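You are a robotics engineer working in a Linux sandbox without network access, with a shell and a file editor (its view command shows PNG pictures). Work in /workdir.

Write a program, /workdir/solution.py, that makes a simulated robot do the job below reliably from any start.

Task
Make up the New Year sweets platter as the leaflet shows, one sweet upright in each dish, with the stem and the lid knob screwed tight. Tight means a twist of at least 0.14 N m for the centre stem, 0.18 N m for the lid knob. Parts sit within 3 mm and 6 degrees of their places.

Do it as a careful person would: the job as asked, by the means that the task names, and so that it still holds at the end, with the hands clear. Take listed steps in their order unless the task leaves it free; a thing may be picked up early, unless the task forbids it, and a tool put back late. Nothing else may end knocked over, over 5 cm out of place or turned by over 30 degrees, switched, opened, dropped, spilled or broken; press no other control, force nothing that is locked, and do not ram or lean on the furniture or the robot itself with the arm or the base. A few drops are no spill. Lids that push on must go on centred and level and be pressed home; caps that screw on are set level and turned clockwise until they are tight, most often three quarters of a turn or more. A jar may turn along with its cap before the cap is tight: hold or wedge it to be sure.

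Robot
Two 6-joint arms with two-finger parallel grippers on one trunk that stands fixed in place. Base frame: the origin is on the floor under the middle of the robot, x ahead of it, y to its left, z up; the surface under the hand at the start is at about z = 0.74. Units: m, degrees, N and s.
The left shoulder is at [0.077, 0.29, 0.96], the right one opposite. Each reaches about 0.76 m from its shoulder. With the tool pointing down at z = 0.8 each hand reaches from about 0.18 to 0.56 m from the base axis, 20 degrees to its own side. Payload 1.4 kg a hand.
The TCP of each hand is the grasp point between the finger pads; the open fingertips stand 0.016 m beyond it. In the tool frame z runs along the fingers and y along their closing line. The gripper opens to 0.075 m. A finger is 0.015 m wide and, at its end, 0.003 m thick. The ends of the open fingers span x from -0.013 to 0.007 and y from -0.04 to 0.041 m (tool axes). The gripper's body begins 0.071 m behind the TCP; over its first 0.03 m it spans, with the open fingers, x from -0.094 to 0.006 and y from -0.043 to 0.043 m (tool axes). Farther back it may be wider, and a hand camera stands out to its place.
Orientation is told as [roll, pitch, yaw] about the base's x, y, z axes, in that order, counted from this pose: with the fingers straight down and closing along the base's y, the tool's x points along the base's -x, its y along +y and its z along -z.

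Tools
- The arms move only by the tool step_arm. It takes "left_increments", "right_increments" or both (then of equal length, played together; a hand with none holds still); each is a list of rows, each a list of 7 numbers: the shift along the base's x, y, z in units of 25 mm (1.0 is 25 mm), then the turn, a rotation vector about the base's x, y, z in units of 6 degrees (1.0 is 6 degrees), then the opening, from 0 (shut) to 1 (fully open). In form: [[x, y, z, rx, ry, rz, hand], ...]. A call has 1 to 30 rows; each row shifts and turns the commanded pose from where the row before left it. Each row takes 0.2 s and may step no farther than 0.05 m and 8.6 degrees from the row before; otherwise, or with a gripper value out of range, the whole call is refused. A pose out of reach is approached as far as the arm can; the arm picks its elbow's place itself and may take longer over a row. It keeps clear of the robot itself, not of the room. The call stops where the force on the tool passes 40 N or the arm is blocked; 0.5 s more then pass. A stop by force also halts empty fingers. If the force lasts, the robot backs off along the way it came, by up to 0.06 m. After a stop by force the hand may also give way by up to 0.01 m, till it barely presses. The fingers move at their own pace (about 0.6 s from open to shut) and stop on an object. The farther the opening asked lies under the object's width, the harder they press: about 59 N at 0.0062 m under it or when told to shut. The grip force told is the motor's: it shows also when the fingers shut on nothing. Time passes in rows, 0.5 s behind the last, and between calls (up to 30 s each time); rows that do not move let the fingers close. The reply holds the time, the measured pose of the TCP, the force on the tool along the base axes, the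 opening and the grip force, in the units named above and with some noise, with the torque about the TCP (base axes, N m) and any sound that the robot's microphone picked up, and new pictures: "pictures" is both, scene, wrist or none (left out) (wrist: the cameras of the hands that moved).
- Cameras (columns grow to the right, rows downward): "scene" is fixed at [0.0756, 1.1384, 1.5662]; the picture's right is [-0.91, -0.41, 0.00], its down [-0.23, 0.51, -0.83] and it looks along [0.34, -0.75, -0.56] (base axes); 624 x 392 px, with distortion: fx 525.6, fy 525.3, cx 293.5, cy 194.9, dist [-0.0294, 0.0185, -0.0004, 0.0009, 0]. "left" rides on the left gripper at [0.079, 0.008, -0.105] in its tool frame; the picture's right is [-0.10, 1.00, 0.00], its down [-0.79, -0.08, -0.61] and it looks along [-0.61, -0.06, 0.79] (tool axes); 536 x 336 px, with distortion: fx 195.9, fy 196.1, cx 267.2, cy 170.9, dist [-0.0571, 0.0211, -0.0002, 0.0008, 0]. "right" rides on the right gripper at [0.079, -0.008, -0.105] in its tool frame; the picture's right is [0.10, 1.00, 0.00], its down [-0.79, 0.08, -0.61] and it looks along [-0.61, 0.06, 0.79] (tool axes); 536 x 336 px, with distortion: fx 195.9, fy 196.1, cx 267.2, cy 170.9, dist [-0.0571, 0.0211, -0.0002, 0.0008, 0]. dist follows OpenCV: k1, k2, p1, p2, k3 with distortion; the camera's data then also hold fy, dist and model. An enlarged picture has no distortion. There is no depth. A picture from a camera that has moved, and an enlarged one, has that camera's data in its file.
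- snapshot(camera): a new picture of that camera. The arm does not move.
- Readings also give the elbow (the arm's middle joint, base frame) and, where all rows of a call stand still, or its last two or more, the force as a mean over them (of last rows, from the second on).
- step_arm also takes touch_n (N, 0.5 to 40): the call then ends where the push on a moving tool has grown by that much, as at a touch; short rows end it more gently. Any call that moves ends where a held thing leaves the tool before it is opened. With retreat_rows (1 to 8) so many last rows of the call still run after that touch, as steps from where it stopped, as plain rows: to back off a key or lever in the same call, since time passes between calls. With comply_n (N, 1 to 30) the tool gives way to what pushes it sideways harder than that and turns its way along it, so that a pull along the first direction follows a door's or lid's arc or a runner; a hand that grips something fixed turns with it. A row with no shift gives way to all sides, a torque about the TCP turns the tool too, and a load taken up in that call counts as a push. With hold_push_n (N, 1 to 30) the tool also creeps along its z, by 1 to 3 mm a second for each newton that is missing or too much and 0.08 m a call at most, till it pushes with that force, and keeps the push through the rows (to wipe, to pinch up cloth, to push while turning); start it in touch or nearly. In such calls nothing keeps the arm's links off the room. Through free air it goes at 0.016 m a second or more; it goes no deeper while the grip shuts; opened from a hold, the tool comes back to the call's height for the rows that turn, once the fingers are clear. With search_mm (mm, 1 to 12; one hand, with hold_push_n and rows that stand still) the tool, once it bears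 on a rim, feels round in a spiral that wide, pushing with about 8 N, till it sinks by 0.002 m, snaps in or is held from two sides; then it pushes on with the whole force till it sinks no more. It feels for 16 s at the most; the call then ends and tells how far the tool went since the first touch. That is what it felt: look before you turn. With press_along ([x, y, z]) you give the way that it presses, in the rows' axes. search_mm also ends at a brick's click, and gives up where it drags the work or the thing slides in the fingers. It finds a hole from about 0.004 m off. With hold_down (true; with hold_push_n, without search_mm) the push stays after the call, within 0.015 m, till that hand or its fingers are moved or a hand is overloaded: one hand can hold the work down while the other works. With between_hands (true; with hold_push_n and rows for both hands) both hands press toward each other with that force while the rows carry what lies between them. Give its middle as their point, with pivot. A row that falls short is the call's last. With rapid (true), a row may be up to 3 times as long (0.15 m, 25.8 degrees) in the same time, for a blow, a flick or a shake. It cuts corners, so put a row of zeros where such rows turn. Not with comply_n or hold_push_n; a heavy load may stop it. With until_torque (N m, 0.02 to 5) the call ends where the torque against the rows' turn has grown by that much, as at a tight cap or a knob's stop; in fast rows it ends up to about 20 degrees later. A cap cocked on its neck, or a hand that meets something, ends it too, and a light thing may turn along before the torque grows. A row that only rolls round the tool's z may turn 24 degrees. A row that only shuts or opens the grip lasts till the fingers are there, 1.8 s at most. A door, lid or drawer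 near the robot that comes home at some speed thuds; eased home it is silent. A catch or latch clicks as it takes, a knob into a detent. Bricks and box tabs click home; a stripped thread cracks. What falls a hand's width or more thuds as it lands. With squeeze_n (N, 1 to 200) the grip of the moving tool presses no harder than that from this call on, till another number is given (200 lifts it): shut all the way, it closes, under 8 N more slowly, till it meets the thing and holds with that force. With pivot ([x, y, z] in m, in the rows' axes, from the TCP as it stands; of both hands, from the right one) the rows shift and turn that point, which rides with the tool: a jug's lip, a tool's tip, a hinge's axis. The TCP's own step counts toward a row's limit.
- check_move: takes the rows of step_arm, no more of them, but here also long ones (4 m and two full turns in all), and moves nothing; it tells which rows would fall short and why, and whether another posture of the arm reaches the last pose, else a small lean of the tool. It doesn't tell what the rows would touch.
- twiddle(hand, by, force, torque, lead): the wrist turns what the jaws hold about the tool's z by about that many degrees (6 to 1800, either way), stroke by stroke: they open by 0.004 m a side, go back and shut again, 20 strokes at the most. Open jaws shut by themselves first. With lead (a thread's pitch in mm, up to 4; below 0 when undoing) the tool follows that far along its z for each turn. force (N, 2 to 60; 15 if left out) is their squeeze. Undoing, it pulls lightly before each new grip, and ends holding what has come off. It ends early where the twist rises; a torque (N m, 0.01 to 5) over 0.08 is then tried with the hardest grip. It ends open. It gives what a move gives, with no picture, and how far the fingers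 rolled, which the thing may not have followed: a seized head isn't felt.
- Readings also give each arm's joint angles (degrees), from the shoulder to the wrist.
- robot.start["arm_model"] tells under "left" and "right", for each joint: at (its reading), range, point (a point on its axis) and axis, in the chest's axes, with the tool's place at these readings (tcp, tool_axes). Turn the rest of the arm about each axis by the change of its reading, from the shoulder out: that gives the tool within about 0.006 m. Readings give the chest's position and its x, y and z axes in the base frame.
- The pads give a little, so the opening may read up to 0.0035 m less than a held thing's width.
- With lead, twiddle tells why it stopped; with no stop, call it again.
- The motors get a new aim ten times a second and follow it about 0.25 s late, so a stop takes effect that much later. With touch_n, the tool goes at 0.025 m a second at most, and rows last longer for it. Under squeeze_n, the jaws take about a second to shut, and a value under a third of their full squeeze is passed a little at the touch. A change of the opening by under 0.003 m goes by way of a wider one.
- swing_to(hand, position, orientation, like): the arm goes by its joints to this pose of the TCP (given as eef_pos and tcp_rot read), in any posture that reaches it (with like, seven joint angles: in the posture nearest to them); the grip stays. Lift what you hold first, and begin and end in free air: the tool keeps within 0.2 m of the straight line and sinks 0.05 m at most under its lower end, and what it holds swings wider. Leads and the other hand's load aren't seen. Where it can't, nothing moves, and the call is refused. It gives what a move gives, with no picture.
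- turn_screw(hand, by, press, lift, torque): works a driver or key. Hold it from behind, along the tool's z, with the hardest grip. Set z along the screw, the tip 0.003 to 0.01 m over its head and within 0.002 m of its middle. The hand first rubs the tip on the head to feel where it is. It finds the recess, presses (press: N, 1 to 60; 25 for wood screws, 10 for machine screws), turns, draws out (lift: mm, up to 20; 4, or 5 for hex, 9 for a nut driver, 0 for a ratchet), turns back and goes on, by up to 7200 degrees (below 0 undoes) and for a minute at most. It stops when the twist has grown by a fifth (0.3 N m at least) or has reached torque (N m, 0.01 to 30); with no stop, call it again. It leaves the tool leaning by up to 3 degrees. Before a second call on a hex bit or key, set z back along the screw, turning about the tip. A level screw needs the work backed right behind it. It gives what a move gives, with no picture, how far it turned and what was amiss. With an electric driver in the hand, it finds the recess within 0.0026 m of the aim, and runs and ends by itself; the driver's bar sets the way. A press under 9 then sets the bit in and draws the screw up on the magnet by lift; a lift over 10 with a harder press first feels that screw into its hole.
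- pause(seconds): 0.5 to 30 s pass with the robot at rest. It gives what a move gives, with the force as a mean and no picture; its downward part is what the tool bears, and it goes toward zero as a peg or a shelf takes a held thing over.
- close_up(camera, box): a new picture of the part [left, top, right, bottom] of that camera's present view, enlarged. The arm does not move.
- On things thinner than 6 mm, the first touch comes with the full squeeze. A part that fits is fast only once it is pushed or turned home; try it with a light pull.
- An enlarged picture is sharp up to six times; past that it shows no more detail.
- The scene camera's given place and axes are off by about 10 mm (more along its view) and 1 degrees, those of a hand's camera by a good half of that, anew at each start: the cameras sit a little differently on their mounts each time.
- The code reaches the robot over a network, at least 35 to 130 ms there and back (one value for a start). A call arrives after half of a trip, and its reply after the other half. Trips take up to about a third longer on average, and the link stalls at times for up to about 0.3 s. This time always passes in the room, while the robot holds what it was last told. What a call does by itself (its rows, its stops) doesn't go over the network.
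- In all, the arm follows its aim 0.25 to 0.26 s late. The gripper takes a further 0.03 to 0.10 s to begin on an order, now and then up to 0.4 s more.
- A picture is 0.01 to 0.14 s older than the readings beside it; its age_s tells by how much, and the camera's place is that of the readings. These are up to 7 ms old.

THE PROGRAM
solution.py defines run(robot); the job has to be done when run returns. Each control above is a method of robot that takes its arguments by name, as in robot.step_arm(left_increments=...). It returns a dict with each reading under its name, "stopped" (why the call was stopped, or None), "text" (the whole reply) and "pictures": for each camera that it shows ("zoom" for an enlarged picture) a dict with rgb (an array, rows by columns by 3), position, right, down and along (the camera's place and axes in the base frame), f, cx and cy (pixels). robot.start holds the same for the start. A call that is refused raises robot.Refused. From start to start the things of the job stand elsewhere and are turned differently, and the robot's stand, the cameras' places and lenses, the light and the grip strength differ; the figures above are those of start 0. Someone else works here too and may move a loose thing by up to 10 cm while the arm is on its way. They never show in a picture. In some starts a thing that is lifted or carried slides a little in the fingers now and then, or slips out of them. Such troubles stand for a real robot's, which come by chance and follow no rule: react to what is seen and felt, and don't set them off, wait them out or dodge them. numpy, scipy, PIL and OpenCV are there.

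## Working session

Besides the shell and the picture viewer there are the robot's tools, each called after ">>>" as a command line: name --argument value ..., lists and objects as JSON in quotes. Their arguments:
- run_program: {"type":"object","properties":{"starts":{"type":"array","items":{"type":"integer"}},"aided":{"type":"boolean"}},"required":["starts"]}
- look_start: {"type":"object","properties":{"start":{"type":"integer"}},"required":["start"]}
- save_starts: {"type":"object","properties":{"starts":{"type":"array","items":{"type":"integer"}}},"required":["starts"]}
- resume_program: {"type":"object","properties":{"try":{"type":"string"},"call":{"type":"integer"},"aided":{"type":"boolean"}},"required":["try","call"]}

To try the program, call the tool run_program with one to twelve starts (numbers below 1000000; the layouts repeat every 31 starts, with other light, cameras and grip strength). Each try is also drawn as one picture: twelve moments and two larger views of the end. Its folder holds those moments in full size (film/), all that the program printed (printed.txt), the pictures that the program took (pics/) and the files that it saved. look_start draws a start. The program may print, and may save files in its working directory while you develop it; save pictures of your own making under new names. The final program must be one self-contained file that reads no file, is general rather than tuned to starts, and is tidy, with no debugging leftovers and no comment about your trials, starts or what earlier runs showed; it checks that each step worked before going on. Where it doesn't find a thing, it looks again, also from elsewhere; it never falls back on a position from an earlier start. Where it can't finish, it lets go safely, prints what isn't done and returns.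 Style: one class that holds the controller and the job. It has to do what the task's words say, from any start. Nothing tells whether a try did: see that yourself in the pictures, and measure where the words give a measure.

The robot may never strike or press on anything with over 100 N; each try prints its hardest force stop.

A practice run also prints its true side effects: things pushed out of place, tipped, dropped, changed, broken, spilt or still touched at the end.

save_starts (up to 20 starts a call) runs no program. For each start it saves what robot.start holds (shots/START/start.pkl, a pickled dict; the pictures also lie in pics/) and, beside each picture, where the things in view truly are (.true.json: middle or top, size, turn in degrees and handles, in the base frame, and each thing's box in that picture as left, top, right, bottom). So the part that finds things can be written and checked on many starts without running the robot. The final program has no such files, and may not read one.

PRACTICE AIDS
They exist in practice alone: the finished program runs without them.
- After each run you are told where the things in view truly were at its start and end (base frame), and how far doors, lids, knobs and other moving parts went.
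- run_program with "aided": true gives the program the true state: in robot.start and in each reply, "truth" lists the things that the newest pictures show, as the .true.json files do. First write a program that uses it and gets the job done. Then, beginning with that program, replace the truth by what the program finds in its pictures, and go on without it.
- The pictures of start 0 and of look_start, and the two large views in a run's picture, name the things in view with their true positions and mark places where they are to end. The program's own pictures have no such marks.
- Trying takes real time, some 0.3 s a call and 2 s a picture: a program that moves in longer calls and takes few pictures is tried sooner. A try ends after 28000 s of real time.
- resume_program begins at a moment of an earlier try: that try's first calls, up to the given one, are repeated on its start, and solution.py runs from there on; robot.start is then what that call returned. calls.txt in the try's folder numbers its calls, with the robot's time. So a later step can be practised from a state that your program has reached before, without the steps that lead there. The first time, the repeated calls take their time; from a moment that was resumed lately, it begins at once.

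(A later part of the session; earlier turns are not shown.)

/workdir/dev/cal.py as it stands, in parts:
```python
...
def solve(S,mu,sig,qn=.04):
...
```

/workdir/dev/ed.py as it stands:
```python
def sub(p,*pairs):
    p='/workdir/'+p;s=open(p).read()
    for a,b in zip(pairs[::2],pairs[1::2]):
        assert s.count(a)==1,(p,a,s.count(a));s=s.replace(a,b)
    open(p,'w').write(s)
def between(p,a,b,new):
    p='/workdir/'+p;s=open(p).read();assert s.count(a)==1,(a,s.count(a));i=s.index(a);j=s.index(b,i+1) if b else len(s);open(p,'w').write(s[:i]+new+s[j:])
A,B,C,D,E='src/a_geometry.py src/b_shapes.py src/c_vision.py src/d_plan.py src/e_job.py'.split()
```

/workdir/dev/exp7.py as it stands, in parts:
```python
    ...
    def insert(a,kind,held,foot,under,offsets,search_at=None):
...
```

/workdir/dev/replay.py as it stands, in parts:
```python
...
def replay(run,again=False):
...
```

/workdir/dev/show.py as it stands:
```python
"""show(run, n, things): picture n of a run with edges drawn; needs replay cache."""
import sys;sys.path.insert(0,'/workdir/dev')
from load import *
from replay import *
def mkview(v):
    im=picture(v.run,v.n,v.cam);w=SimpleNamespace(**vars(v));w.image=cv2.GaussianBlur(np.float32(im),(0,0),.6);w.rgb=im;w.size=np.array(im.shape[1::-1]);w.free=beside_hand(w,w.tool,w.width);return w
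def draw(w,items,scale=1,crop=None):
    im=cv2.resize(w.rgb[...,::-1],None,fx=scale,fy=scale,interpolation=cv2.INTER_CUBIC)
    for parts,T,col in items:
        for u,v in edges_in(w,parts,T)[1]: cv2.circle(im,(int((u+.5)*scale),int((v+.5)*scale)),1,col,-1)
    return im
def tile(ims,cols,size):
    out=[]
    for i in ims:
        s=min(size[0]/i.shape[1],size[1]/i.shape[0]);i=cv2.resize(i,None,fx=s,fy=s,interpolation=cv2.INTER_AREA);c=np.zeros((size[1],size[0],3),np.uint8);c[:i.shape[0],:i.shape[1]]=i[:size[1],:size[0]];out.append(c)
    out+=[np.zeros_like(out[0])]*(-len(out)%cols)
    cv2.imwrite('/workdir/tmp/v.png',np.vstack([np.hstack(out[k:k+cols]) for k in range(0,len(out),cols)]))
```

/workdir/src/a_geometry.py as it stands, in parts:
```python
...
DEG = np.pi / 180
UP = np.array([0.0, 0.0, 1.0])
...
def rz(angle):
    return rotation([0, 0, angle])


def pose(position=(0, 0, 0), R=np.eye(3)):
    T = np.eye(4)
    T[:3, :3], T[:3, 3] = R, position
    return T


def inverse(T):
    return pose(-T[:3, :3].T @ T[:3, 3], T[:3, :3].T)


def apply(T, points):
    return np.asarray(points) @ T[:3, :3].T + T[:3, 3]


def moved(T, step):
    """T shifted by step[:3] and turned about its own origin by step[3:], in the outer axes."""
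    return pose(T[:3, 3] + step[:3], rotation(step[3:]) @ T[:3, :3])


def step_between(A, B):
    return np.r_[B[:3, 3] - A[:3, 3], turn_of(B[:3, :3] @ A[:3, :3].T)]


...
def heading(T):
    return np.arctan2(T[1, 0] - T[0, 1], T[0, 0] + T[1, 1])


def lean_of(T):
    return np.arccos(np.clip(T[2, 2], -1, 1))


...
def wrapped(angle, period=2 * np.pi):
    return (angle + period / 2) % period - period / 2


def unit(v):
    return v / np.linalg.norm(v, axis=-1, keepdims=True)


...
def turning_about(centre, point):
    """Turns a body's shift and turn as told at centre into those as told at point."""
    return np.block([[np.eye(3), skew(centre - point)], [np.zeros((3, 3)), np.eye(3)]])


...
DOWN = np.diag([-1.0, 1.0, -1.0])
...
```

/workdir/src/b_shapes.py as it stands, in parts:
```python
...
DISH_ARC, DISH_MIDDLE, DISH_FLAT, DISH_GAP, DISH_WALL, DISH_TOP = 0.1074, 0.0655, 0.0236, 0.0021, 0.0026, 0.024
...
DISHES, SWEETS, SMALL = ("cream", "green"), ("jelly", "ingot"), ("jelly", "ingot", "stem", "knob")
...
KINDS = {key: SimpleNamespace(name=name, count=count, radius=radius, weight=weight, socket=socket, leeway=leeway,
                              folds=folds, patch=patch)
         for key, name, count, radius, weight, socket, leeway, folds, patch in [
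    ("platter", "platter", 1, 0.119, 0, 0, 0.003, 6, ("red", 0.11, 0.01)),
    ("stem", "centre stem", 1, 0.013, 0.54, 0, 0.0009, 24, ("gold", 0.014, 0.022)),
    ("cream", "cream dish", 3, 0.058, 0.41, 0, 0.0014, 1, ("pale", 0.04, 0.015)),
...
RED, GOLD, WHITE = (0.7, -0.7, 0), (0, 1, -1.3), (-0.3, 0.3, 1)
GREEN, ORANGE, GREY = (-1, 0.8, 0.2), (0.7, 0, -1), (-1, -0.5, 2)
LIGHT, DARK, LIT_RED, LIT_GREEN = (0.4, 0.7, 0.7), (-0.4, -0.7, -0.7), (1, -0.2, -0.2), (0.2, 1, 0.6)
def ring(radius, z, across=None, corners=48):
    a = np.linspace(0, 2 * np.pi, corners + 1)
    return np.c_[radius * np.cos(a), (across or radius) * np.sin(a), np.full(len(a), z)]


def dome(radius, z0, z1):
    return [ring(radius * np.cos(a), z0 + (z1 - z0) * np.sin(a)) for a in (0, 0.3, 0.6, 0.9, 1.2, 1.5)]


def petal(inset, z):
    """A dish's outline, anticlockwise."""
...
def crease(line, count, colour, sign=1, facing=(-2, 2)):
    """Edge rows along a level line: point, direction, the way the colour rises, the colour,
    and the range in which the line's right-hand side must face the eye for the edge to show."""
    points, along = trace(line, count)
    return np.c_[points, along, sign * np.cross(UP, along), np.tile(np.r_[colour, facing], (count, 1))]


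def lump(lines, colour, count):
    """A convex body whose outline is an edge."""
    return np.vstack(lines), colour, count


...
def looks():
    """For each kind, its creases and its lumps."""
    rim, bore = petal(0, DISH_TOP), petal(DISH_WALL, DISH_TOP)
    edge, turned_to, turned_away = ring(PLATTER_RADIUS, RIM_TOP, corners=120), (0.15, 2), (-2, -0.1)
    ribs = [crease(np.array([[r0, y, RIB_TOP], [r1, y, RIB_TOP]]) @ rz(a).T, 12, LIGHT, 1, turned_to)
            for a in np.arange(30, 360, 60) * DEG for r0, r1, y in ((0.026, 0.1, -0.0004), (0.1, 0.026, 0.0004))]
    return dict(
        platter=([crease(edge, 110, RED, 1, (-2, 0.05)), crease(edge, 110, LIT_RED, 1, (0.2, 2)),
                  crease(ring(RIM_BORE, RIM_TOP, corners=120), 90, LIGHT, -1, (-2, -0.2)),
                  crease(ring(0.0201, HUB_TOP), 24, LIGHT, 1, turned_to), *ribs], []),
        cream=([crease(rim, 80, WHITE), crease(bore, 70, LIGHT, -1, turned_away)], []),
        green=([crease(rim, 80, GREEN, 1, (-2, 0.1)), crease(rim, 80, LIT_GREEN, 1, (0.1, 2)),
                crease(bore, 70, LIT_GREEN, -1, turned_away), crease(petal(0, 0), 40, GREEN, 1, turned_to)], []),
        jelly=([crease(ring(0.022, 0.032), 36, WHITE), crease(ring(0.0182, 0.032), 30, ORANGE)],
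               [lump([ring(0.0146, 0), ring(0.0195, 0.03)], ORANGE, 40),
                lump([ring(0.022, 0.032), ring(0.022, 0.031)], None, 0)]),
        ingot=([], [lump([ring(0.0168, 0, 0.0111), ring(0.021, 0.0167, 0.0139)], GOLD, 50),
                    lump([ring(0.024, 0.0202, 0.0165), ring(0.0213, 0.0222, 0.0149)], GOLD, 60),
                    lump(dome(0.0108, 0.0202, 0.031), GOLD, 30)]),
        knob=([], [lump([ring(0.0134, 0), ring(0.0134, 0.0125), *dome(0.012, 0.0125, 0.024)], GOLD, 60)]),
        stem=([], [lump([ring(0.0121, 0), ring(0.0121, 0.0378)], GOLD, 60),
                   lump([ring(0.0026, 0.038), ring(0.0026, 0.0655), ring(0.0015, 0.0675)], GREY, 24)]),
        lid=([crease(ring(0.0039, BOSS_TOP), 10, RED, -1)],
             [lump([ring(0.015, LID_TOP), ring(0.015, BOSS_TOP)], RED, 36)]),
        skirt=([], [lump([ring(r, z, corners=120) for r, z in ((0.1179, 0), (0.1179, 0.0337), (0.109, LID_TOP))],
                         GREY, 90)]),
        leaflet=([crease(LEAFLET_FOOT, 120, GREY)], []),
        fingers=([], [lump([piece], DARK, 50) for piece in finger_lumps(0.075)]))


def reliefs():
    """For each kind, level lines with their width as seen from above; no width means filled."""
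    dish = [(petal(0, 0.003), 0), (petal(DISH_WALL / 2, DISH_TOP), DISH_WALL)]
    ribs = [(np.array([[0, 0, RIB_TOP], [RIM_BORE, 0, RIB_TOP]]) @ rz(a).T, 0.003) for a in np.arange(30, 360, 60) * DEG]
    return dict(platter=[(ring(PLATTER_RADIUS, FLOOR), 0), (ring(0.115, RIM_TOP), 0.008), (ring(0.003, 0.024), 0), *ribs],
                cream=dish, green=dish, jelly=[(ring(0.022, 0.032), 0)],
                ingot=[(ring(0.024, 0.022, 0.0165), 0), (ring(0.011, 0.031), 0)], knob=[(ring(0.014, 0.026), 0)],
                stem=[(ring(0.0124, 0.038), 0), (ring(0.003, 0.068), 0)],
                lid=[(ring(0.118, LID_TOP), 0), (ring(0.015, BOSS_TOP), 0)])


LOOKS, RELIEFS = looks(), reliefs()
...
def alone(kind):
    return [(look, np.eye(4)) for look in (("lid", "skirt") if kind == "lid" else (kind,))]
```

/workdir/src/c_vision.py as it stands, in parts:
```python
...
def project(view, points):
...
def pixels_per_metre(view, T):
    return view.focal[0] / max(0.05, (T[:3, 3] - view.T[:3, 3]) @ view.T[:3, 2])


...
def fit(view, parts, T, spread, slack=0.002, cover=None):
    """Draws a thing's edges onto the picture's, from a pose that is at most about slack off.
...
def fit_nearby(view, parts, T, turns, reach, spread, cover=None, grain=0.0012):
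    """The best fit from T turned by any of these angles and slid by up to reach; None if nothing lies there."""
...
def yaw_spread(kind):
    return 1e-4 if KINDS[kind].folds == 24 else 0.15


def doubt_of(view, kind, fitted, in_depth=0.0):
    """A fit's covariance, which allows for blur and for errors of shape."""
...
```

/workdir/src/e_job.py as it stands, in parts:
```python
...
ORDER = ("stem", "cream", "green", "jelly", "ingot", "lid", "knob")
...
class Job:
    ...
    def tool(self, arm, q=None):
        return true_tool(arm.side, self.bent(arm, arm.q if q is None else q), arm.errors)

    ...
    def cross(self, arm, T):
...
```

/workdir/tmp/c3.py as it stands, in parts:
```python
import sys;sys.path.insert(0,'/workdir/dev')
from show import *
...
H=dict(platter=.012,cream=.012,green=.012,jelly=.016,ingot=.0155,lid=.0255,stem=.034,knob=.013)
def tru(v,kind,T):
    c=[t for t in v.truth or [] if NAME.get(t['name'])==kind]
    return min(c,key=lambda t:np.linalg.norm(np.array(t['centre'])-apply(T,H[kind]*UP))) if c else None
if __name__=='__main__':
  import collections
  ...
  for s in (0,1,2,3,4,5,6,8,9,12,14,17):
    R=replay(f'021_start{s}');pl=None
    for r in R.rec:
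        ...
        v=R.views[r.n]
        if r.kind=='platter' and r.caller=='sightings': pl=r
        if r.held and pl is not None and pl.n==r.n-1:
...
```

```bash
cd /workdir; cat > tmp/c4.py <<'EOF'
import sys;sys.path.insert(0,'/workdir/dev');sys.path.insert(0,'/workdir/tmp')
from c3 import *
def cases(runs):
  out=[]
  for run in runs:
    R=replay(run);pl=None
    for r in R.rec:
        v=R.views[r.n]
        if r.kind=='platter' and r.caller=='sightings' and r.T is not None: pl=r
        if r.held and pl is not None and pl.n==r.n-1:
            a,b=tru(v,r.kind,r.guess),tru(R.views[pl.n],'platter',pl.T)
            if a is None or b is None: continue
            P=R.views[pl.n].T@inverse(pl.C)@pl.T
            dyaw=wrapped(heading(P)-(b['yaw']+90)*DEG,np.pi/3);Rw=P[:3,:3]@rz(-heading(P)+dyaw)
            true=apply(P,H['platter']*UP)+Rw@(np.array(a['centre'])-b['centre'])
            Rg=r.guess[:3,:3]
            if KINDS[r.kind].folds<24:
                d=wrapped((a['yaw']+(90 if r.kind in DISHES else 0))*DEG+dyaw-heading(r.guess),2*np.pi/KINDS[r.kind].folds);Rg=rz(d)@Rg
            out.append(SimpleNamespace(run=run,r=r,v=v,pv=R.views[pl.n],P=P,true=pose(true,Rg)@pose(-H[r.kind]*UP),tilt=a['tilt'],kind=r.kind,pl=pl))
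  return out
if __name__=='__main__':
    C=cases([f'021_start{s}' for s in (0,1,2,3,4,5,6,8,9,12,14,17)]);pickle.dump(C,open('/workdir/tmp/held.pkl','wb'))
    ims=[]
    for kind in ('knob','stem','ingot','jelly'):
        seen=set()
        for c in C:
            if c.kind==kind and c.run not in seen and len(seen)<3 and c.tilt<=2:
                seen.add(c.run);w=mkview(c.v);im=draw(w,[(alone(kind),c.true,(0,255,0))],2)
                u,v=(project(w,apply(c.true,H[kind]*UP))*2).astype(int);r=int(.036*pixels_per_metre(w,c.true)*2);ims.append(im[max(0,v-r):v+r,max(0,u-r):u+r])
    tile(ims,4,(450,420))
EOF
python3 tmp/c4.py
```

```text
(no output)
```

View /workdir/tmp/v.png

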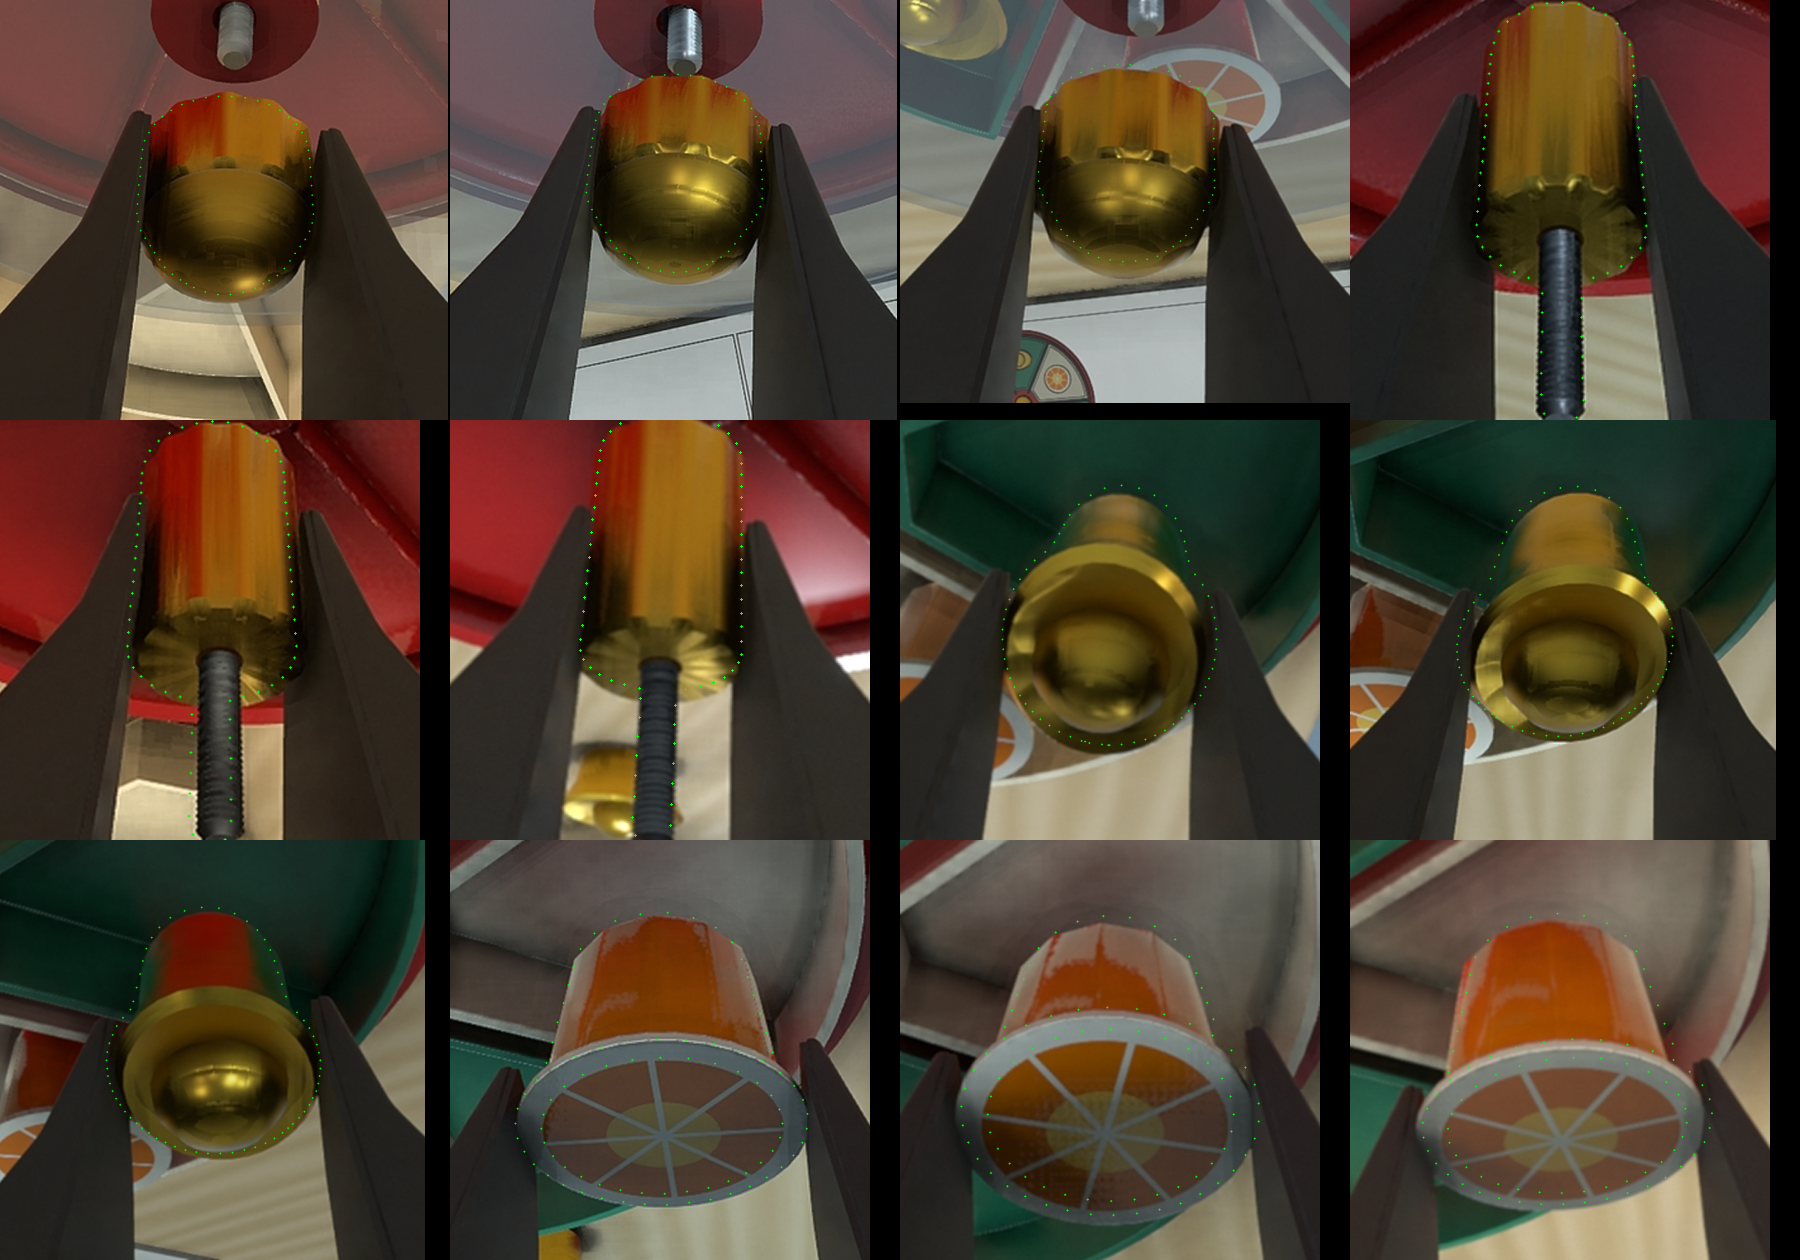

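```bash
cd /workdir; cat > tmp/c5.py <<'EOF'
import sys;sys.path.insert(0,'/workdir/dev');sys.path.insert(0,'/workdir/tmp')
from c3 import *
from scipy.optimize import minimize
C=pickle.load(open('/workdir/tmp/held.pkl','rb'))
def pick(kind,per):
    out=[]
    for run in sorted({c.run for c in C}):
        cs=[c for c in C if c.kind==kind and c.run==run and c.tilt<=3]
        out+=[cs[int(k)] for k in np.unique(np.linspace(0,len(cs)-1,per).astype(int))] if cs else []
    for c in out: c.w=mkview(c.v)
    return out
def errs(cs,kind):
    E=[]
    for c in cs:
        f=fit(c.w,alone(kind),c.true,[.003]*3+[.03,.03,yaw_spread(kind)/3],.002)
        t=apply(c.true,0*UP);ray=unit(t-c.w.T[:3,3]);side=unit(np.cross(ray,c.w.T[:3,1]));ax=np.array([side,np.cross(ray,side),ray])
        E.append(np.r_[ax@(f.T[:3,3]-t)*1e3,f.match,(ax@step_between(c.true,f.T)[3:])[0]/DEG])
    return np.array(E)
def knob(p):
    R,h,r,top=p/1e3;LOOKS['knob']=([], [lump([ring(R, 0), ring(R, h), *dome(r, h, top)], GOLD, 60)])
def stem(p):
    R,h,r,top=p/1e3;LOOKS['stem']=([], [lump([ring(R, 0), ring(R, h)], GOLD, 60),lump([ring(r, h), ring(r, top-.002), ring(0.0015, top)], GREY, 24)])
if __name__=='__main__':
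  kind=sys.argv[1];cs=pick(kind,3);fn=globals()[kind];print(len(cs))
  for p in eval(sys.argv[2]):
    fn(np.array(p));E=errs(cs,kind);print(p,'median',np.median(E,0).round(2),'sd',E.std(0).round(2))
EOF
python3 tmp/c5.py knob "[(13.4,12.5,12,24),(13.7,14,12.3,26),(13.7,13,13,26),(13.7,13,12.5,26),(13.7,15,12.5,26),(14,14,12.5,26),(13.4,14,12.5,26),(13.7,14,13,26.3),(13.7,12,13,26),(13.7,14,13,26)]" & python3 tmp/c5.py stem "[(12.1,37.8,2.6,67.5),(12.2,39,2.6,68),(12.2,38.5,2.8,68),(12.3,39.5,2.7,68.5),(12.1,39,2.8,68),(12.1,40,2.6,68.5)]" > tmp/o2.txt; wait; cat tmp/o2.txt
```

```text
19
(13.4, 12.5, 12, 24) median [ 0.06 -0.87 -6.75  0.84  0.47] sd [0.55 1.15 2.16 0.12 0.61]
(13.7, 14, 12.3, 26) median [ 0.04 -0.33  0.15  0.77  0.12] sd [0.58 1.09 1.96 0.11 0.76]
(13.7, 13, 13, 26) median [-0.06 -0.48  0.28  0.83 -0.5 ] sd [0.59 1.06 1.85 0.11 0.7 ]
(13.7, 13, 12.5, 26) median [ 0.01 -0.6  -0.37  0.75  0.07] sd [0.58 0.89 1.87 0.1  0.51]
(13.7, 15, 12.5, 26) median [-0.13 -0.34  1.18  0.81  0.14] sd [0.59 1.01 1.91 0.11 0.93]
(14, 14, 12.5, 26) median [ 0.06 -0.57  1.42  0.81  0.25] sd [0.69 1.19 1.75 0.1  0.61]
(13.4, 14, 12.5, 26) median [-0.12 -0.36 -0.46  0.79 -0.35] sd [0.49 1.01 1.73 0.11 0.71]
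(13.7, 14, 13, 26.3) median [ 0.09 -0.42  1.94  0.84  0.25] sd [0.6  1.18 1.85 0.1  0.81]
(13.7, 12, 13, 26) median [-0.01 -0.68 -0.07  0.77  0.04] sd [0.57 0.87 1.83 0.1  0.59]
(13.7, 14, 13, 26) median [-0.13 -0.45  1.44  0.84  0.24] sd [0.6  1.16 1.71 0.11 0.76]
30
(12.1, 37.8, 2.6, 67.5) median [ 0.24 -0.82 -3.42  0.69  0.28] sd [0.5  0.51 2.38 0.11 1.56]
(12.2, 39, 2.6, 68) median [ 0.22 -0.62  0.22  0.73 -0.21] sd [0.56 0.55 1.1  0.09 1.29]
(12.2, 38.5, 2.8, 68) median [ 0.19 -0.76 -1.15  0.75  0.67] sd [0.52 0.51 0.93 0.1  0.9 ]
(12.3, 39.5, 2.7, 68.5) median [ 0.17 -0.58  1.74  0.72 -0.18] sd [0.52 0.52 1.11 0.08 1.35]
(12.1, 39, 2.8, 68) median [ 0.08 -0.46 -0.45  0.72  0.09] sd [0.54 0.5  0.68 0.1  1.1 ]
(12.1, 40, 2.6, 68.5) median [-0.05 -0.25  2.66  0.72 -1.44] sd [0.49 0.58 1.03 0.09 0.91]
```

```bash
cd /workdir; cat > tmp/c6.py <<'EOF'
import sys;sys.path.insert(0,'/workdir/dev');sys.path.insert(0,'/workdir/tmp')
from c3 import *
C=pickle.load(open('/workdir/tmp/held.pkl','rb'));last=None;ims=[]
for c in C:
    if c.kind!='green': continue
    first=last is None or c.run!=last.run or c.r.n>last.r.n+22 or c.r.number!=last.r.number;last=c
    if not first: continue
    e=lambda T:None if T is None else (np.r_[c.r.tool[:3,:3].T@step_between(c.true,T)[:3]*1e3,step_between(c.true,T)[5]/DEG]).round(1)
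    g=inverse(c.true)@c.r.tool;bad=c.r.T is None or np.linalg.norm(e(c.r.T)[:3])>2.5
    print(c.run[9:],c.r.n,'tcp in dish',(g[:3,3]*1e3).round(),'head %.0f'%(heading(g@pose(R=DOWN))/DEG),'guess',e(c.r.guess),'fit',e(c.r.T),c.r.match and round(c.r.match,2),'tilt',c.tilt,'%.1f'%(lean_of(c.r.T)/DEG) if c.r.T is not None else '','BAD'*int(bad))
    if bad and len(ims)<8:
        w=mkview(c.v);im=draw(w,[(alone('green'),c.true,(255,255,0))]+([(alone('green'),c.r.T,(0,0,255))] if c.r.T is not None else []),1.5);cv2.putText(im,f'{c.run[9:]} {c.r.n}',(5,25),0,.8,(0,255,255),2);ims.append(im)
tile(ims,3,(640,430))
EOF
python3 tmp/c6.py
```

```text
0 449 tcp in dish [41.  6. 28.] head -89 guess [-1.7  0.2  1.1  1.4] fit [-1.8 -1.4  3.3 -0.9] 0.76 tilt 1 2.5 BAD
0 482 tcp in dish [ 36. -31.  29.] head 76 guess [ 0.4  0.2  0.2 -1.1] fit [-6.2  7.7  9.4  1. ] 0.91 tilt 2 2.4 BAD
0 606 tcp in dish [40.  4. 28.] head 95 guess [-5.5  0.1  3.9  5.4] fit [-3.4  0.3  3.7  1.9] 0.81 tilt 2 3.0 BAD
0 697 tcp in dish [40. -6. 30.] head 88 guess [-0.9  0.4 -0.6 -2.3] fit [-0.6  0.8  1.1  0.2] 0.96 tilt 1 1.0 
2 600 tcp in dish [40.  8. 29.] head -88 guess [ 1.1 -0.7 -0.1  2.2] fit [ 0.1 -1.2  1.1  0.8] 0.78 tilt 1 1.3 
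2 635 tcp in dish [ 37. -28.  30.] head 77 guess [-1.4  0.1  1.5  0.5] fit [-8.8  7.4 10.8  0.9] 0.91 tilt 2 2.1 BAD
2 783 tcp in dish [ 38. -26.  25.] head 79 guess [-0.3 -0.5  2.4  1.5] fit [-8.7  6.4 10.7  1.3] 0.89 tilt 1 2.1 BAD
2 842 tcp in dish [41.  6. 27.] head -89 guess [0.1 0.5 1.5 1.2] fit [-1.1  0.2  1.2 -0. ] 0.89 tilt 1 1.7 
2 908 tcp in dish [39. -5. 30.] head 89 guess [-1.7  1.2 -0.3 -0.6] fit [-4.3  3.   5.   3.1] 0.84 tilt 1 3.8 BAD
2 1013 tcp in dish [39. -9. 33.] head 85 guess [ 1.8  0.7 -4.4 -4.9] fit [-1.6  1.   1.2  0.9] 0.96 tilt 1 1.5 
4 526 tcp in dish [40.  8. 28.] head -89 guess [ 0.9 -0.9 -0.1  0.8] fit [-0.9 -2.5  2.5 -0.9] 0.76 tilt 0 2.1 BAD
4 585 tcp in dish [41. -4. 28.] head 91 guess [-0.3 -0.  -0.6  0.7] fit [-0.9 -0.1  0.6  0.3] 0.96 tilt 2 2.1 
4 651 tcp in dish [ 35. -30.  28.] head 77 guess [-0.7  1.   0.5 -0.2] fit [-4.7  4.1  5.5  0.4] 0.98 tilt 1 0.7 BAD
4 770 tcp in dish [ 34. -30.  28.] head 75 guess [-1.3  1.9  1.  -2.4] fit [-5.5  5.8  6.6  0.2] 0.93 tilt 0 0.7 BAD
4 878 tcp in dish [38. -7. 28.] head 88 guess [-1.2  2.3  1.8 -1.5] fit [-5.4  5.8  5.6  1.5] 0.89 tilt 1 1.2 BAD
4 1021 tcp in dish [ 35. -29.  33.] head 78 guess [-5.2  1.8 -2.9  0.7] fit [-3.2  3.8  4.2 -1. ] 0.85 tilt 2 1.1 BAD
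4 1122 tcp in dish [ 35. -30.  28.] head 77 guess [-0.2  1.2  1.7 -0.3] fit [-5.5  5.3  7.4  1.4] 0.98 tilt 1 1.7 BAD
4 1257 tcp in dish [38. -7. 28.] head 88 guess [-2.3  2.   2.1 -1.9] fit [-5.7  5.8  6.3  1. ] 0.91 tilt 1 1.0 BAD
5 480 tcp in dish [40.  4. 30.] head -91 guess [ 0.5 -0.7 -0.1 -0.7] fit [-0.8 -1.2  0.9 -0.1] 0.91 tilt 1 1.5 
6 486 tcp in dish [39.  7. 31.] head -89 guess [ 1.6 -1.2 -1.3  0.5] fit [ 0.3 -1.8  1.2  0.2] 0.77 tilt 1 2.5 
6 558 tcp in dish [41. -6. 29.] head 89 guess [-0.2 -0.2  0.  -1.1] fit [-0.8 -0.3  1.   0.1] 0.97 tilt 1 1.9 
6 608 tcp in dish [40. -5. 30.] head 90 guess [ 1.   0.6 -0.4 -0.2] fit [-0.3  1.5 -0.   0.4] 0.94 tilt 1 1.7 
8 434 tcp in dish [40.  4. 33.] head -89 guess [ 0.9 -0.3 -4.5  0.9] fit [ 3.6  0.7 -2.1 -0.1] 0.89 tilt 2 6.3 BAD
8 534 tcp in dish [40. -3. 31.] head 91 guess [-2.1  0.4 -1.3  0.7] fit [-1.5  0.3  0.6  0.9] 0.98 tilt 2 2.7 
8 588 tcp in dish [40. -8. 31.] head 87 guess [-1.5  0.  -0.8 -2.7] fit [-2.6  1.2  2.6  0.5] 0.86 tilt 2 2.8 BAD
12 381 tcp in dish [38. 25. 28.] head -80 guess [-0.1 -0.6  0.2 -3.3] fit [ 0.4  2.  -0.2 -1.4] 0.88 tilt 1 2.9 
12 422 tcp in dish [40. -2. 30.] head 92 guess [ 1.1  1.  -0.1  1.8] fit [ 0.   0.6 -0.2  0.4] 0.95 tilt 1 1.4 
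12 487 tcp in dish [40. -6. 30.] head 87 guess [-1.4  0.5 -1.3 -3.2] fit [-2.   0.9  1.3  0.6] 0.98 tilt 1 1.7 BAD
```

View /workdir/tmp/v.png

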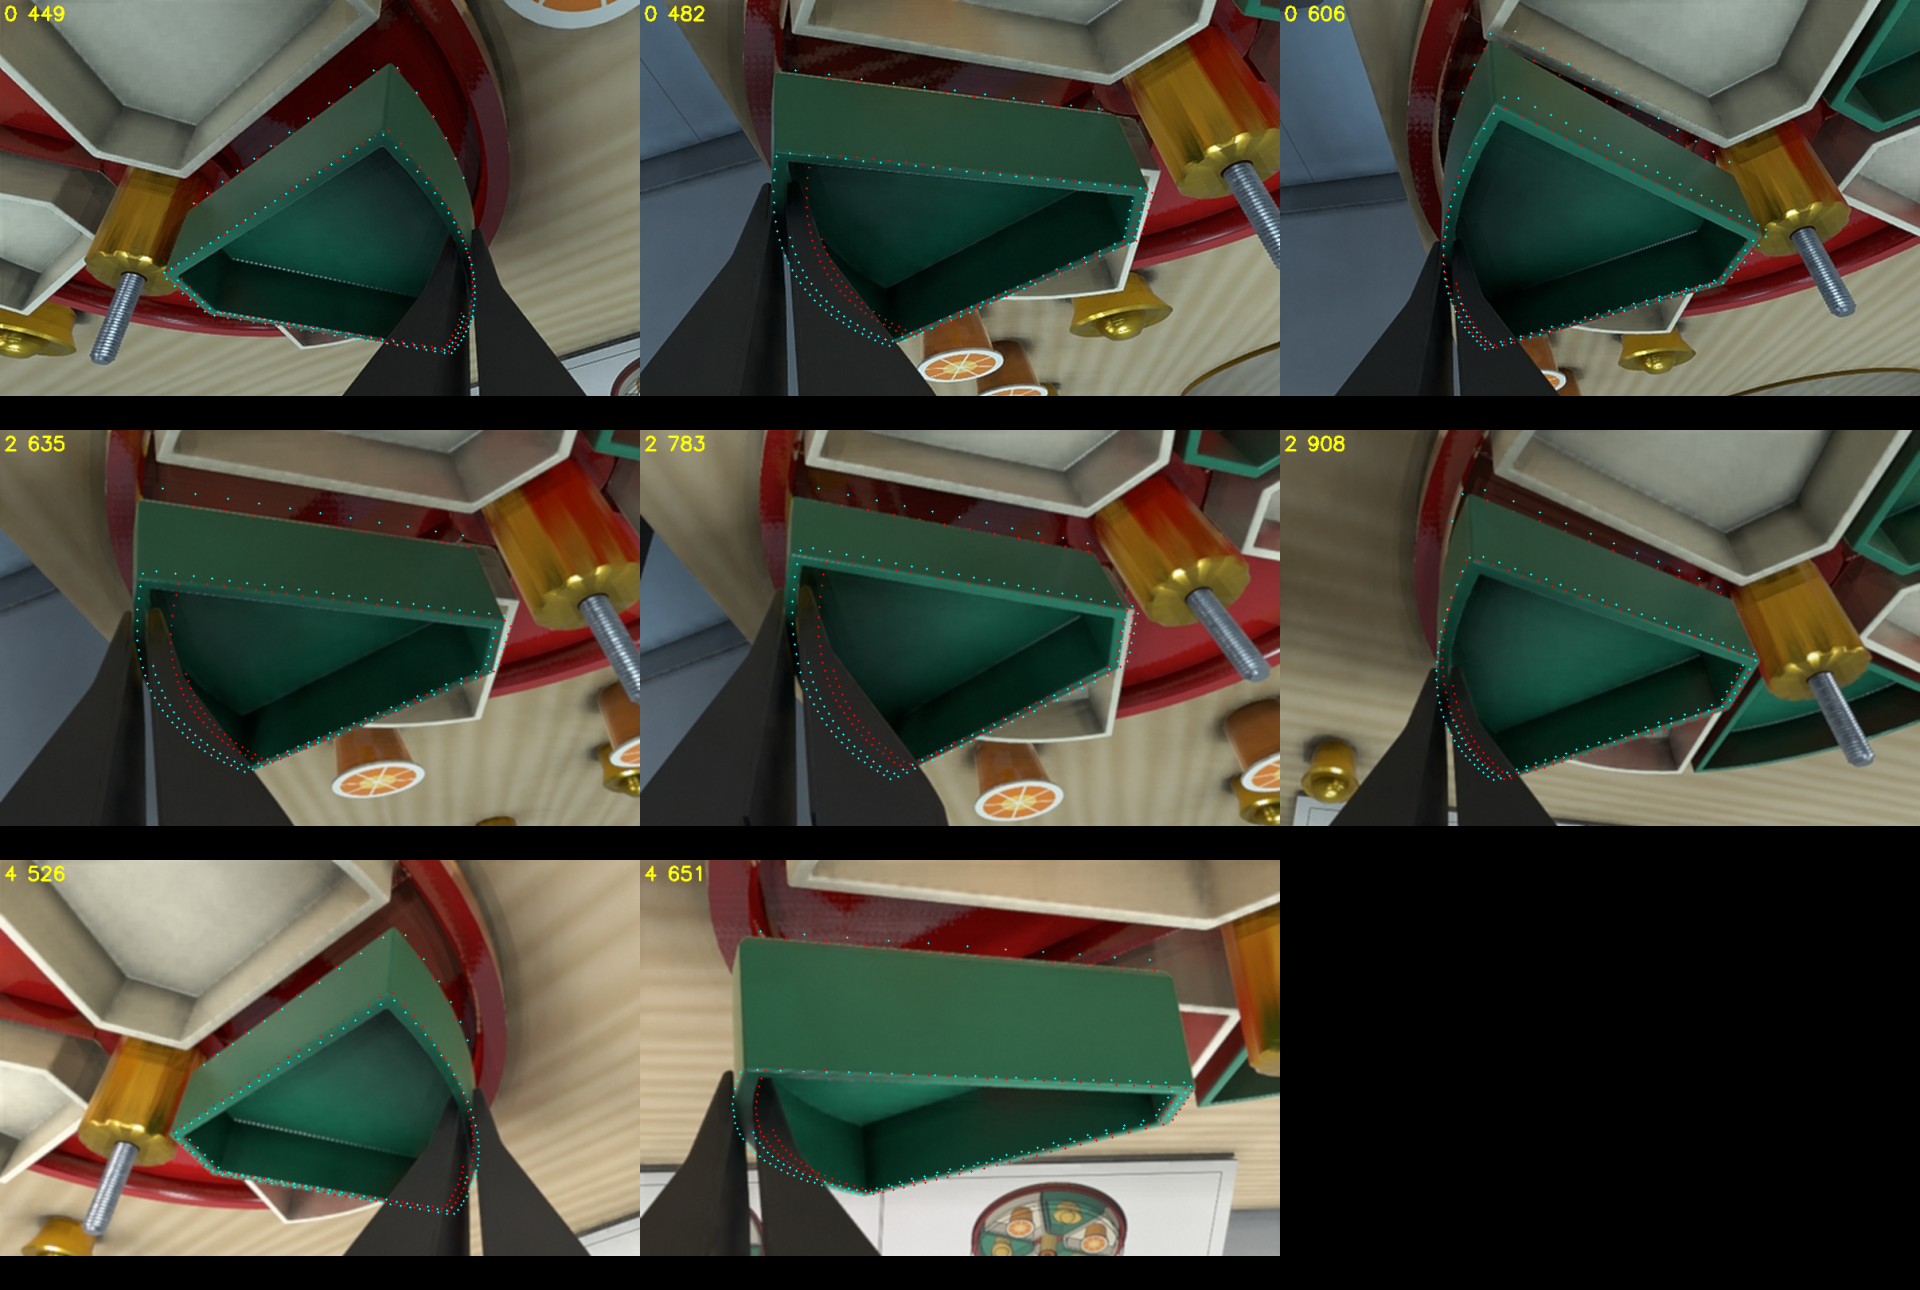

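```bash
cd /workdir; cat > tmp/c7.py <<'EOF'
import sys;sys.path.insert(0,'/workdir/dev');sys.path.insert(0,'/workdir/tmp')
from c3 import *
C=pickle.load(open('/workdir/tmp/held.pkl','rb'));last=None;cs=[]
for c in C:
    if c.kind!='green': continue
    first=last is None or c.run!=last.run or c.r.n>last.r.n+22 or c.r.number!=last.r.number;last=c
    if first: c.w=mkview(c.v);cs.append(c)
def green(inset,z,foot=True,wall=DISH_WALL,ri=0):
    rim, bore = petal(ri, DISH_TOP), petal(wall, DISH_TOP)
    LOOKS['green']=([crease(rim, 80, GREEN, 1, (-2, 0.1)), crease(rim, 80, LIT_GREEN, 1, (0.1, 2)),crease(bore, 70, LIT_GREEN, -1, (-2,-.1))]+[crease(petal(inset, z), 40, GREEN, 1, (.15,2))]*foot, [])
for p in eval(sys.argv[1]):
    green(*p);E=[]
    for c in cs:
        f=fit(c.w,alone('green'),c.true,[.005]*3+[.05,.05,.05],.003);d=step_between(c.true,f.T)
        ray=unit(c.true[:3,3]-c.w.T[:3,3]);E.append(np.r_[ray@d[:3]*1e3,np.linalg.norm(d[:2])*1e3,f.match,lean_of(f.T)/DEG-c.tilt])
    E=np.array(E);print(p,'mean',E.mean(0).round(2),'sd',E.std(0).round(2),'max',np.abs(E).max(0).round(1))
EOF
python3 tmp/c7.py "[(0,0),(0,0,False),(.0005,0),(.001,0),(.0015,0),(0,.001)]" & python3 tmp/c7.py "[(0,.0015),(0,.002),(.0005,.0005),(.001,.001),(.0007,.0007)]" > tmp/o2.txt; wait; cat tmp/o2.txt
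```

```text
(0, 0) mean [3.58 4.32 0.88 0.95] sd [4.43 3.54 0.08 1.48] max [14.7 12.4  1.   7.8]
(0, 0, False) mean [-0.59  2.88  0.91  0.35] sd [3.6  1.9  0.08 1.53] max [7.8 6.8 1.  7.8]
(0.0005, 0) mean [2.24 3.73 0.9  0.32] sd [4.48 3.32 0.06 1.53] max [11.5 10.8  1.   7.8]
(0.001, 0) mean [0.09 3.69 0.9  0.25] sd [4.39 2.14 0.07 1.58] max [8.6 8.4 1.  7.7]
(0.0015, 0) mean [-1.94  3.71  0.86  0.44] sd [4.26 1.92 0.08 1.65] max [10.   8.6  1.   7.8]
(0, 0.001) mean [1.81 2.88 0.91 0.43] sd [3.31 2.43 0.07 1.46] max [10.3  9.   1.   7.7]
(0, 0.0015) mean [0.62 2.13 0.92 0.19] sd [2.72 1.84 0.07 1.5 ] max [7.9 7.2 1.  7.8]
(0, 0.002) mean [-0.59  1.81  0.91  0.07] sd [2.15 1.29 0.06 1.5 ] max [5.6 5.  1.  7.7]
(0.0005, 0.0005) mean [1.   3.11 0.91 0.24] sd [3.73 2.31 0.06 1.54] max [9.  8.7 1.  7.7]
(0.001, 0.001) mean [-2.52  2.76  0.88  0.33] sd [3.01 1.99 0.08 1.64] max [9.7 8.4 1.  7.8]
(0.0007, 0.0007) mean [-0.38  2.9   0.9   0.15] sd [3.45 1.66 0.07 1.59] max [7.1 7.1 1.  7.8]
```

```bash
cd /workdir; cat > tmp/e22.py <<'EOF'
import sys;sys.path.insert(0,'dev')
from ed import *
sub(B,'crease(petal(0, 0), 40, GREEN, 1, turned_to)','crease(petal(0, 0.002), 40, GREEN, 1, turned_to)',
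'[ring(0.0134, 0), ring(0.0134, 0.0125), *dome(0.012, 0.0125, 0.024)]','[ring(0.0137, 0), ring(0.0137, 0.0132), *dome(0.0129, 0.0132, 0.026)]',
'[ring(0.0121, 0), ring(0.0121, 0.0378)]','[ring(0.01215, 0), ring(0.01215, 0.039)]',
'[ring(0.0026, 0.038), ring(0.0026, 0.0655), ring(0.0015, 0.0675)]','[ring(0.0028, 0.039), ring(0.0028, 0.066), ring(0.0015, 0.068)]',
'stem=[(ring(0.0124, 0.038), 0)','stem=[(ring(0.0124, 0.039), 0)')
EOF
python3 tmp/e22.py; cat > tmp/c8.py <<'EOF'
import sys;sys.path.insert(0,'/workdir/dev');sys.path.insert(0,'/workdir/tmp')
from c3 import *
import collections
C=pickle.load(open('/workdir/tmp/held.pkl','rb'));last=None;cs=[]
for c in C:
    first=last is None or c.run!=last.run or c.r.n>last.r.n+22 or c.r.number!=last.r.number;last=c
    if first: taken=inverse(c.r.tool)@c.r.guess;k=0
    k+=1;c.taken=taken;c.k=k
    if k in(1,4): cs.append(c)
if 'fit' in sys.argv:
    for c in cs:
        w=mkview(c.v);T=w.tool@c.taken;lee=.003 if c.kind in SMALL else .005;sp=[lee]*3+[10*lee]*2+[yaw_spread(c.kind)/3]
        best=fit(w,alone(c.kind),T,sp,.003)
        if best.match<.92: best=max(best,fit_nearby(w,alone(c.kind),T,(0,),.008,sp) or best,key=lambda f:f.match)
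        c.f=SimpleNamespace(T=best.T,information=best.information,match=best.match)
    pickle.dump([c.f for c in cs],open('/workdir/tmp/heldfits.pkl','wb'))
for c,f in zip(cs,pickle.load(open('/workdir/tmp/heldfits.pkl','rb'))): c.f=f
def est(c,sp,depth,ks=(1,4,16),lim=10,small=.03):
    v=c.v;T=v.tool@c.taken;dish=c.kind in DISHES
    axes=turning_about(v.tool[:3,3],T[:3,3])@np.kron(np.eye(2),v.tool[:3,:3]);miss=step_between(T,c.f.T)
    doubt=doubt_of(v,c.kind,c.f,depth)
    for k in ks:
        prior=axes@np.diag(np.square(sp)*[k,1,k,1,k,1])@axes.T
        if miss@np.linalg.solve(prior+doubt,miss)<lim: break
    return moved(T,prior@np.linalg.solve(prior+doubt,miss))
def report(name,fn,kinds):
    for kind in kinds:
        E=[]
        for c in cs:
            if c.kind==kind:
                T=fn(c);s=KINDS[kind].socket*UP;d=apply(T,H[kind]*UP)-apply(c.true,H[kind]*UP);x=unit(np.cross(c.v.tool[:3,1],UP))
                E.append([d@x*1e3,d@np.cross(UP,x)*1e3,d[2]*1e3,step_between(c.true,T)[5]/DEG*(KINDS[kind].folds<24)])
        E=np.array(E);h=np.hypot(E[:,0],E[:,1]);print(f'{name:22s}{kind:6s}',len(E),'mean',E.mean(0).round(1),'sd',E.std(0).round(1),'level err rms %.2f max %.1f'%(np.sqrt((h**2).mean()),h.max()))
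if __name__=='__main__':
    report('taken',lambda c:c.v.tool@c.taken,ORDER);report('fit',lambda c:c.f.T,ORDER)
    for d in (0,.02): report(f'd{d}',lambda c:est(c,[.002,.0006,.002,.03,.04,.035],d),DISHES)
    for d in (0,-.015,-.025): report(f'd{d}',lambda c:est(c,[.002,.0004,.002,.03,.04,.03],d),SMALL)
    report('lid',lambda c:est(c,[.002,.0004,.002,.03,.04,.03],0),['lid'])
EOF
python3 tmp/c8.py fit
```

```text
taken                 stem   16 mean [-0.1 -0.2  1.5  0. ] sd [1.1 0.4 1.6 0. ] level err rms 1.16 max 2.1
taken                 cream  26 mean [-0.5  0.4  0.7  0.5] sd [1.4 0.6 1.3 1. ] level err rms 1.65 max 2.5
taken                 green  42 mean [ 0.8  0.6  0.2 -0.1] sd [1.7 0.9 1.8 2. ] level err rms 2.13 max 6.5
taken                 jelly  17 mean [ 0.3 -0.2  0.9  0. ] sd [1.3 0.7 1.6 0. ] level err rms 1.48 max 2.7
taken                 ingot  15 mean [-0.   0.   0.6  0.4] sd [1.3 0.6 1.5 1.1] level err rms 1.41 max 2.6
taken                 lid    7 mean [-1.2  0.1  0.   0. ] sd [0.9 0.4 0.8 0. ] level err rms 1.55 max 3.1
taken                 knob   36 mean [-2.  -0.1  2.9  0. ] sd [1.8 0.5 1.6 0. ] level err rms 2.71 max 5.4
fit                   stem   16 mean [-0.3  0.2  0.8  0. ] sd [0.8 0.4 0.5 0. ] level err rms 0.99 max 2.6
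fit                   cream  26 mean [-0.3  0.4  0.5  0.3] sd [1.1 0.9 1.1 0.4] level err rms 1.52 max 6.1
fit                   green  42 mean [-0.5  0.6  0.5  0.2] sd [1.9 1.2 1.3 0.7] level err rms 2.32 max 5.1
fit                   jelly  17 mean [0.6 0.  0.5 0. ] sd [0.7 0.6 0.7 0. ] level err rms 1.12 max 1.7
fit                   ingot  15 mean [ 1.5  0.7 -0.2  0.5] sd [1.4 0.7 1.4 2. ] level err rms 2.25 max 3.9
fit                   lid    7 mean [ 0.1  0.1 -0.2  0. ] sd [0.5 0.4 0.4 0. ] level err rms 0.67 max 1.1
fit                   knob   36 mean [0.5 0.2 1.8 0. ] sd [1.1 0.5 2.8 0. ] level err rms 1.37 max 3.7
d0                    cream  26 mean [-0.3  0.4  0.5  0.3] sd [1.  0.7 1.1 0.4] level err rms 1.35 max 5.0
d0                    green  42 mean [-0.3  0.6  0.4  0.1] sd [1.7 0.8 1.1 0.6] level err rms 2.01 max 4.3
d0.02                 cream  26 mean [0.1 0.3 0.1 0.3] sd [0.9 0.6 0.9 0.4] level err rms 1.12 max 2.2
d0.02                 green  42 mean [ 0.7  0.6 -0.4  0.1] sd [1.3 0.9 1.3 0.6] level err rms 1.80 max 4.6
d0                    jelly  17 mean [ 0.4 -0.   0.9  0. ] sd [0.9 0.6 1.1 0. ] level err rms 1.19 max 2.1
d0                    ingot  15 mean [0.4 0.3 0.8 0.5] sd [1.1 0.6 1.4 1.8] level err rms 1.34 max 2.5
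d0                    stem   16 mean [-0.3 -0.1  1.4  0. ] sd [0.8 0.4 0.9 0. ] level err rms 0.96 max 2.0
d0                    knob   36 mean [-1.4 -0.   3.1  0. ] sd [1.8 0.5 1.8 0. ] level err rms 2.30 max 4.2
d-0.015               jelly  17 mean [ 0.5 -0.   0.8  0. ] sd [0.8 0.6 0.9 0. ] level err rms 1.13 max 1.9
d-0.015               ingot  15 mean [0.6 0.3 0.6 0.5] sd [1.1 0.6 1.3 1.8] level err rms 1.41 max 2.8
d-0.015               stem   16 mean [-0.2 -0.1  1.3  0. ] sd [0.8 0.4 0.8 0. ] level err rms 0.89 max 1.7
d-0.015               knob   36 mean [-1.   0.   2.8  0. ] sd [1.5 0.5 1.9 0. ] level err rms 1.92 max 3.6
d-0.025               jelly  17 mean [ 0.6 -0.   0.6  0. ] sd [0.7 0.6 0.7 0. ] level err rms 1.12 max 1.6
d-0.025               ingot  15 mean [1.  0.3 0.2 0.5] sd [1.2 0.6 1.2 1.8] level err rms 1.69 max 3.2
d-0.025               stem   16 mean [-0.1 -0.1  1.1  0. ] sd [0.7 0.4 0.7 0. ] level err rms 0.80 max 1.4
d-0.025               knob   36 mean [-0.5  0.   2.4  0. ] sd [1.2 0.5 2.2 0. ] level err rms 1.38 max 2.6
lid                   lid    7 mean [-0.3  0.2  0.2  0. ] sd [0.6 0.4 0.5 0. ] level err rms 0.79 max 1.3
```

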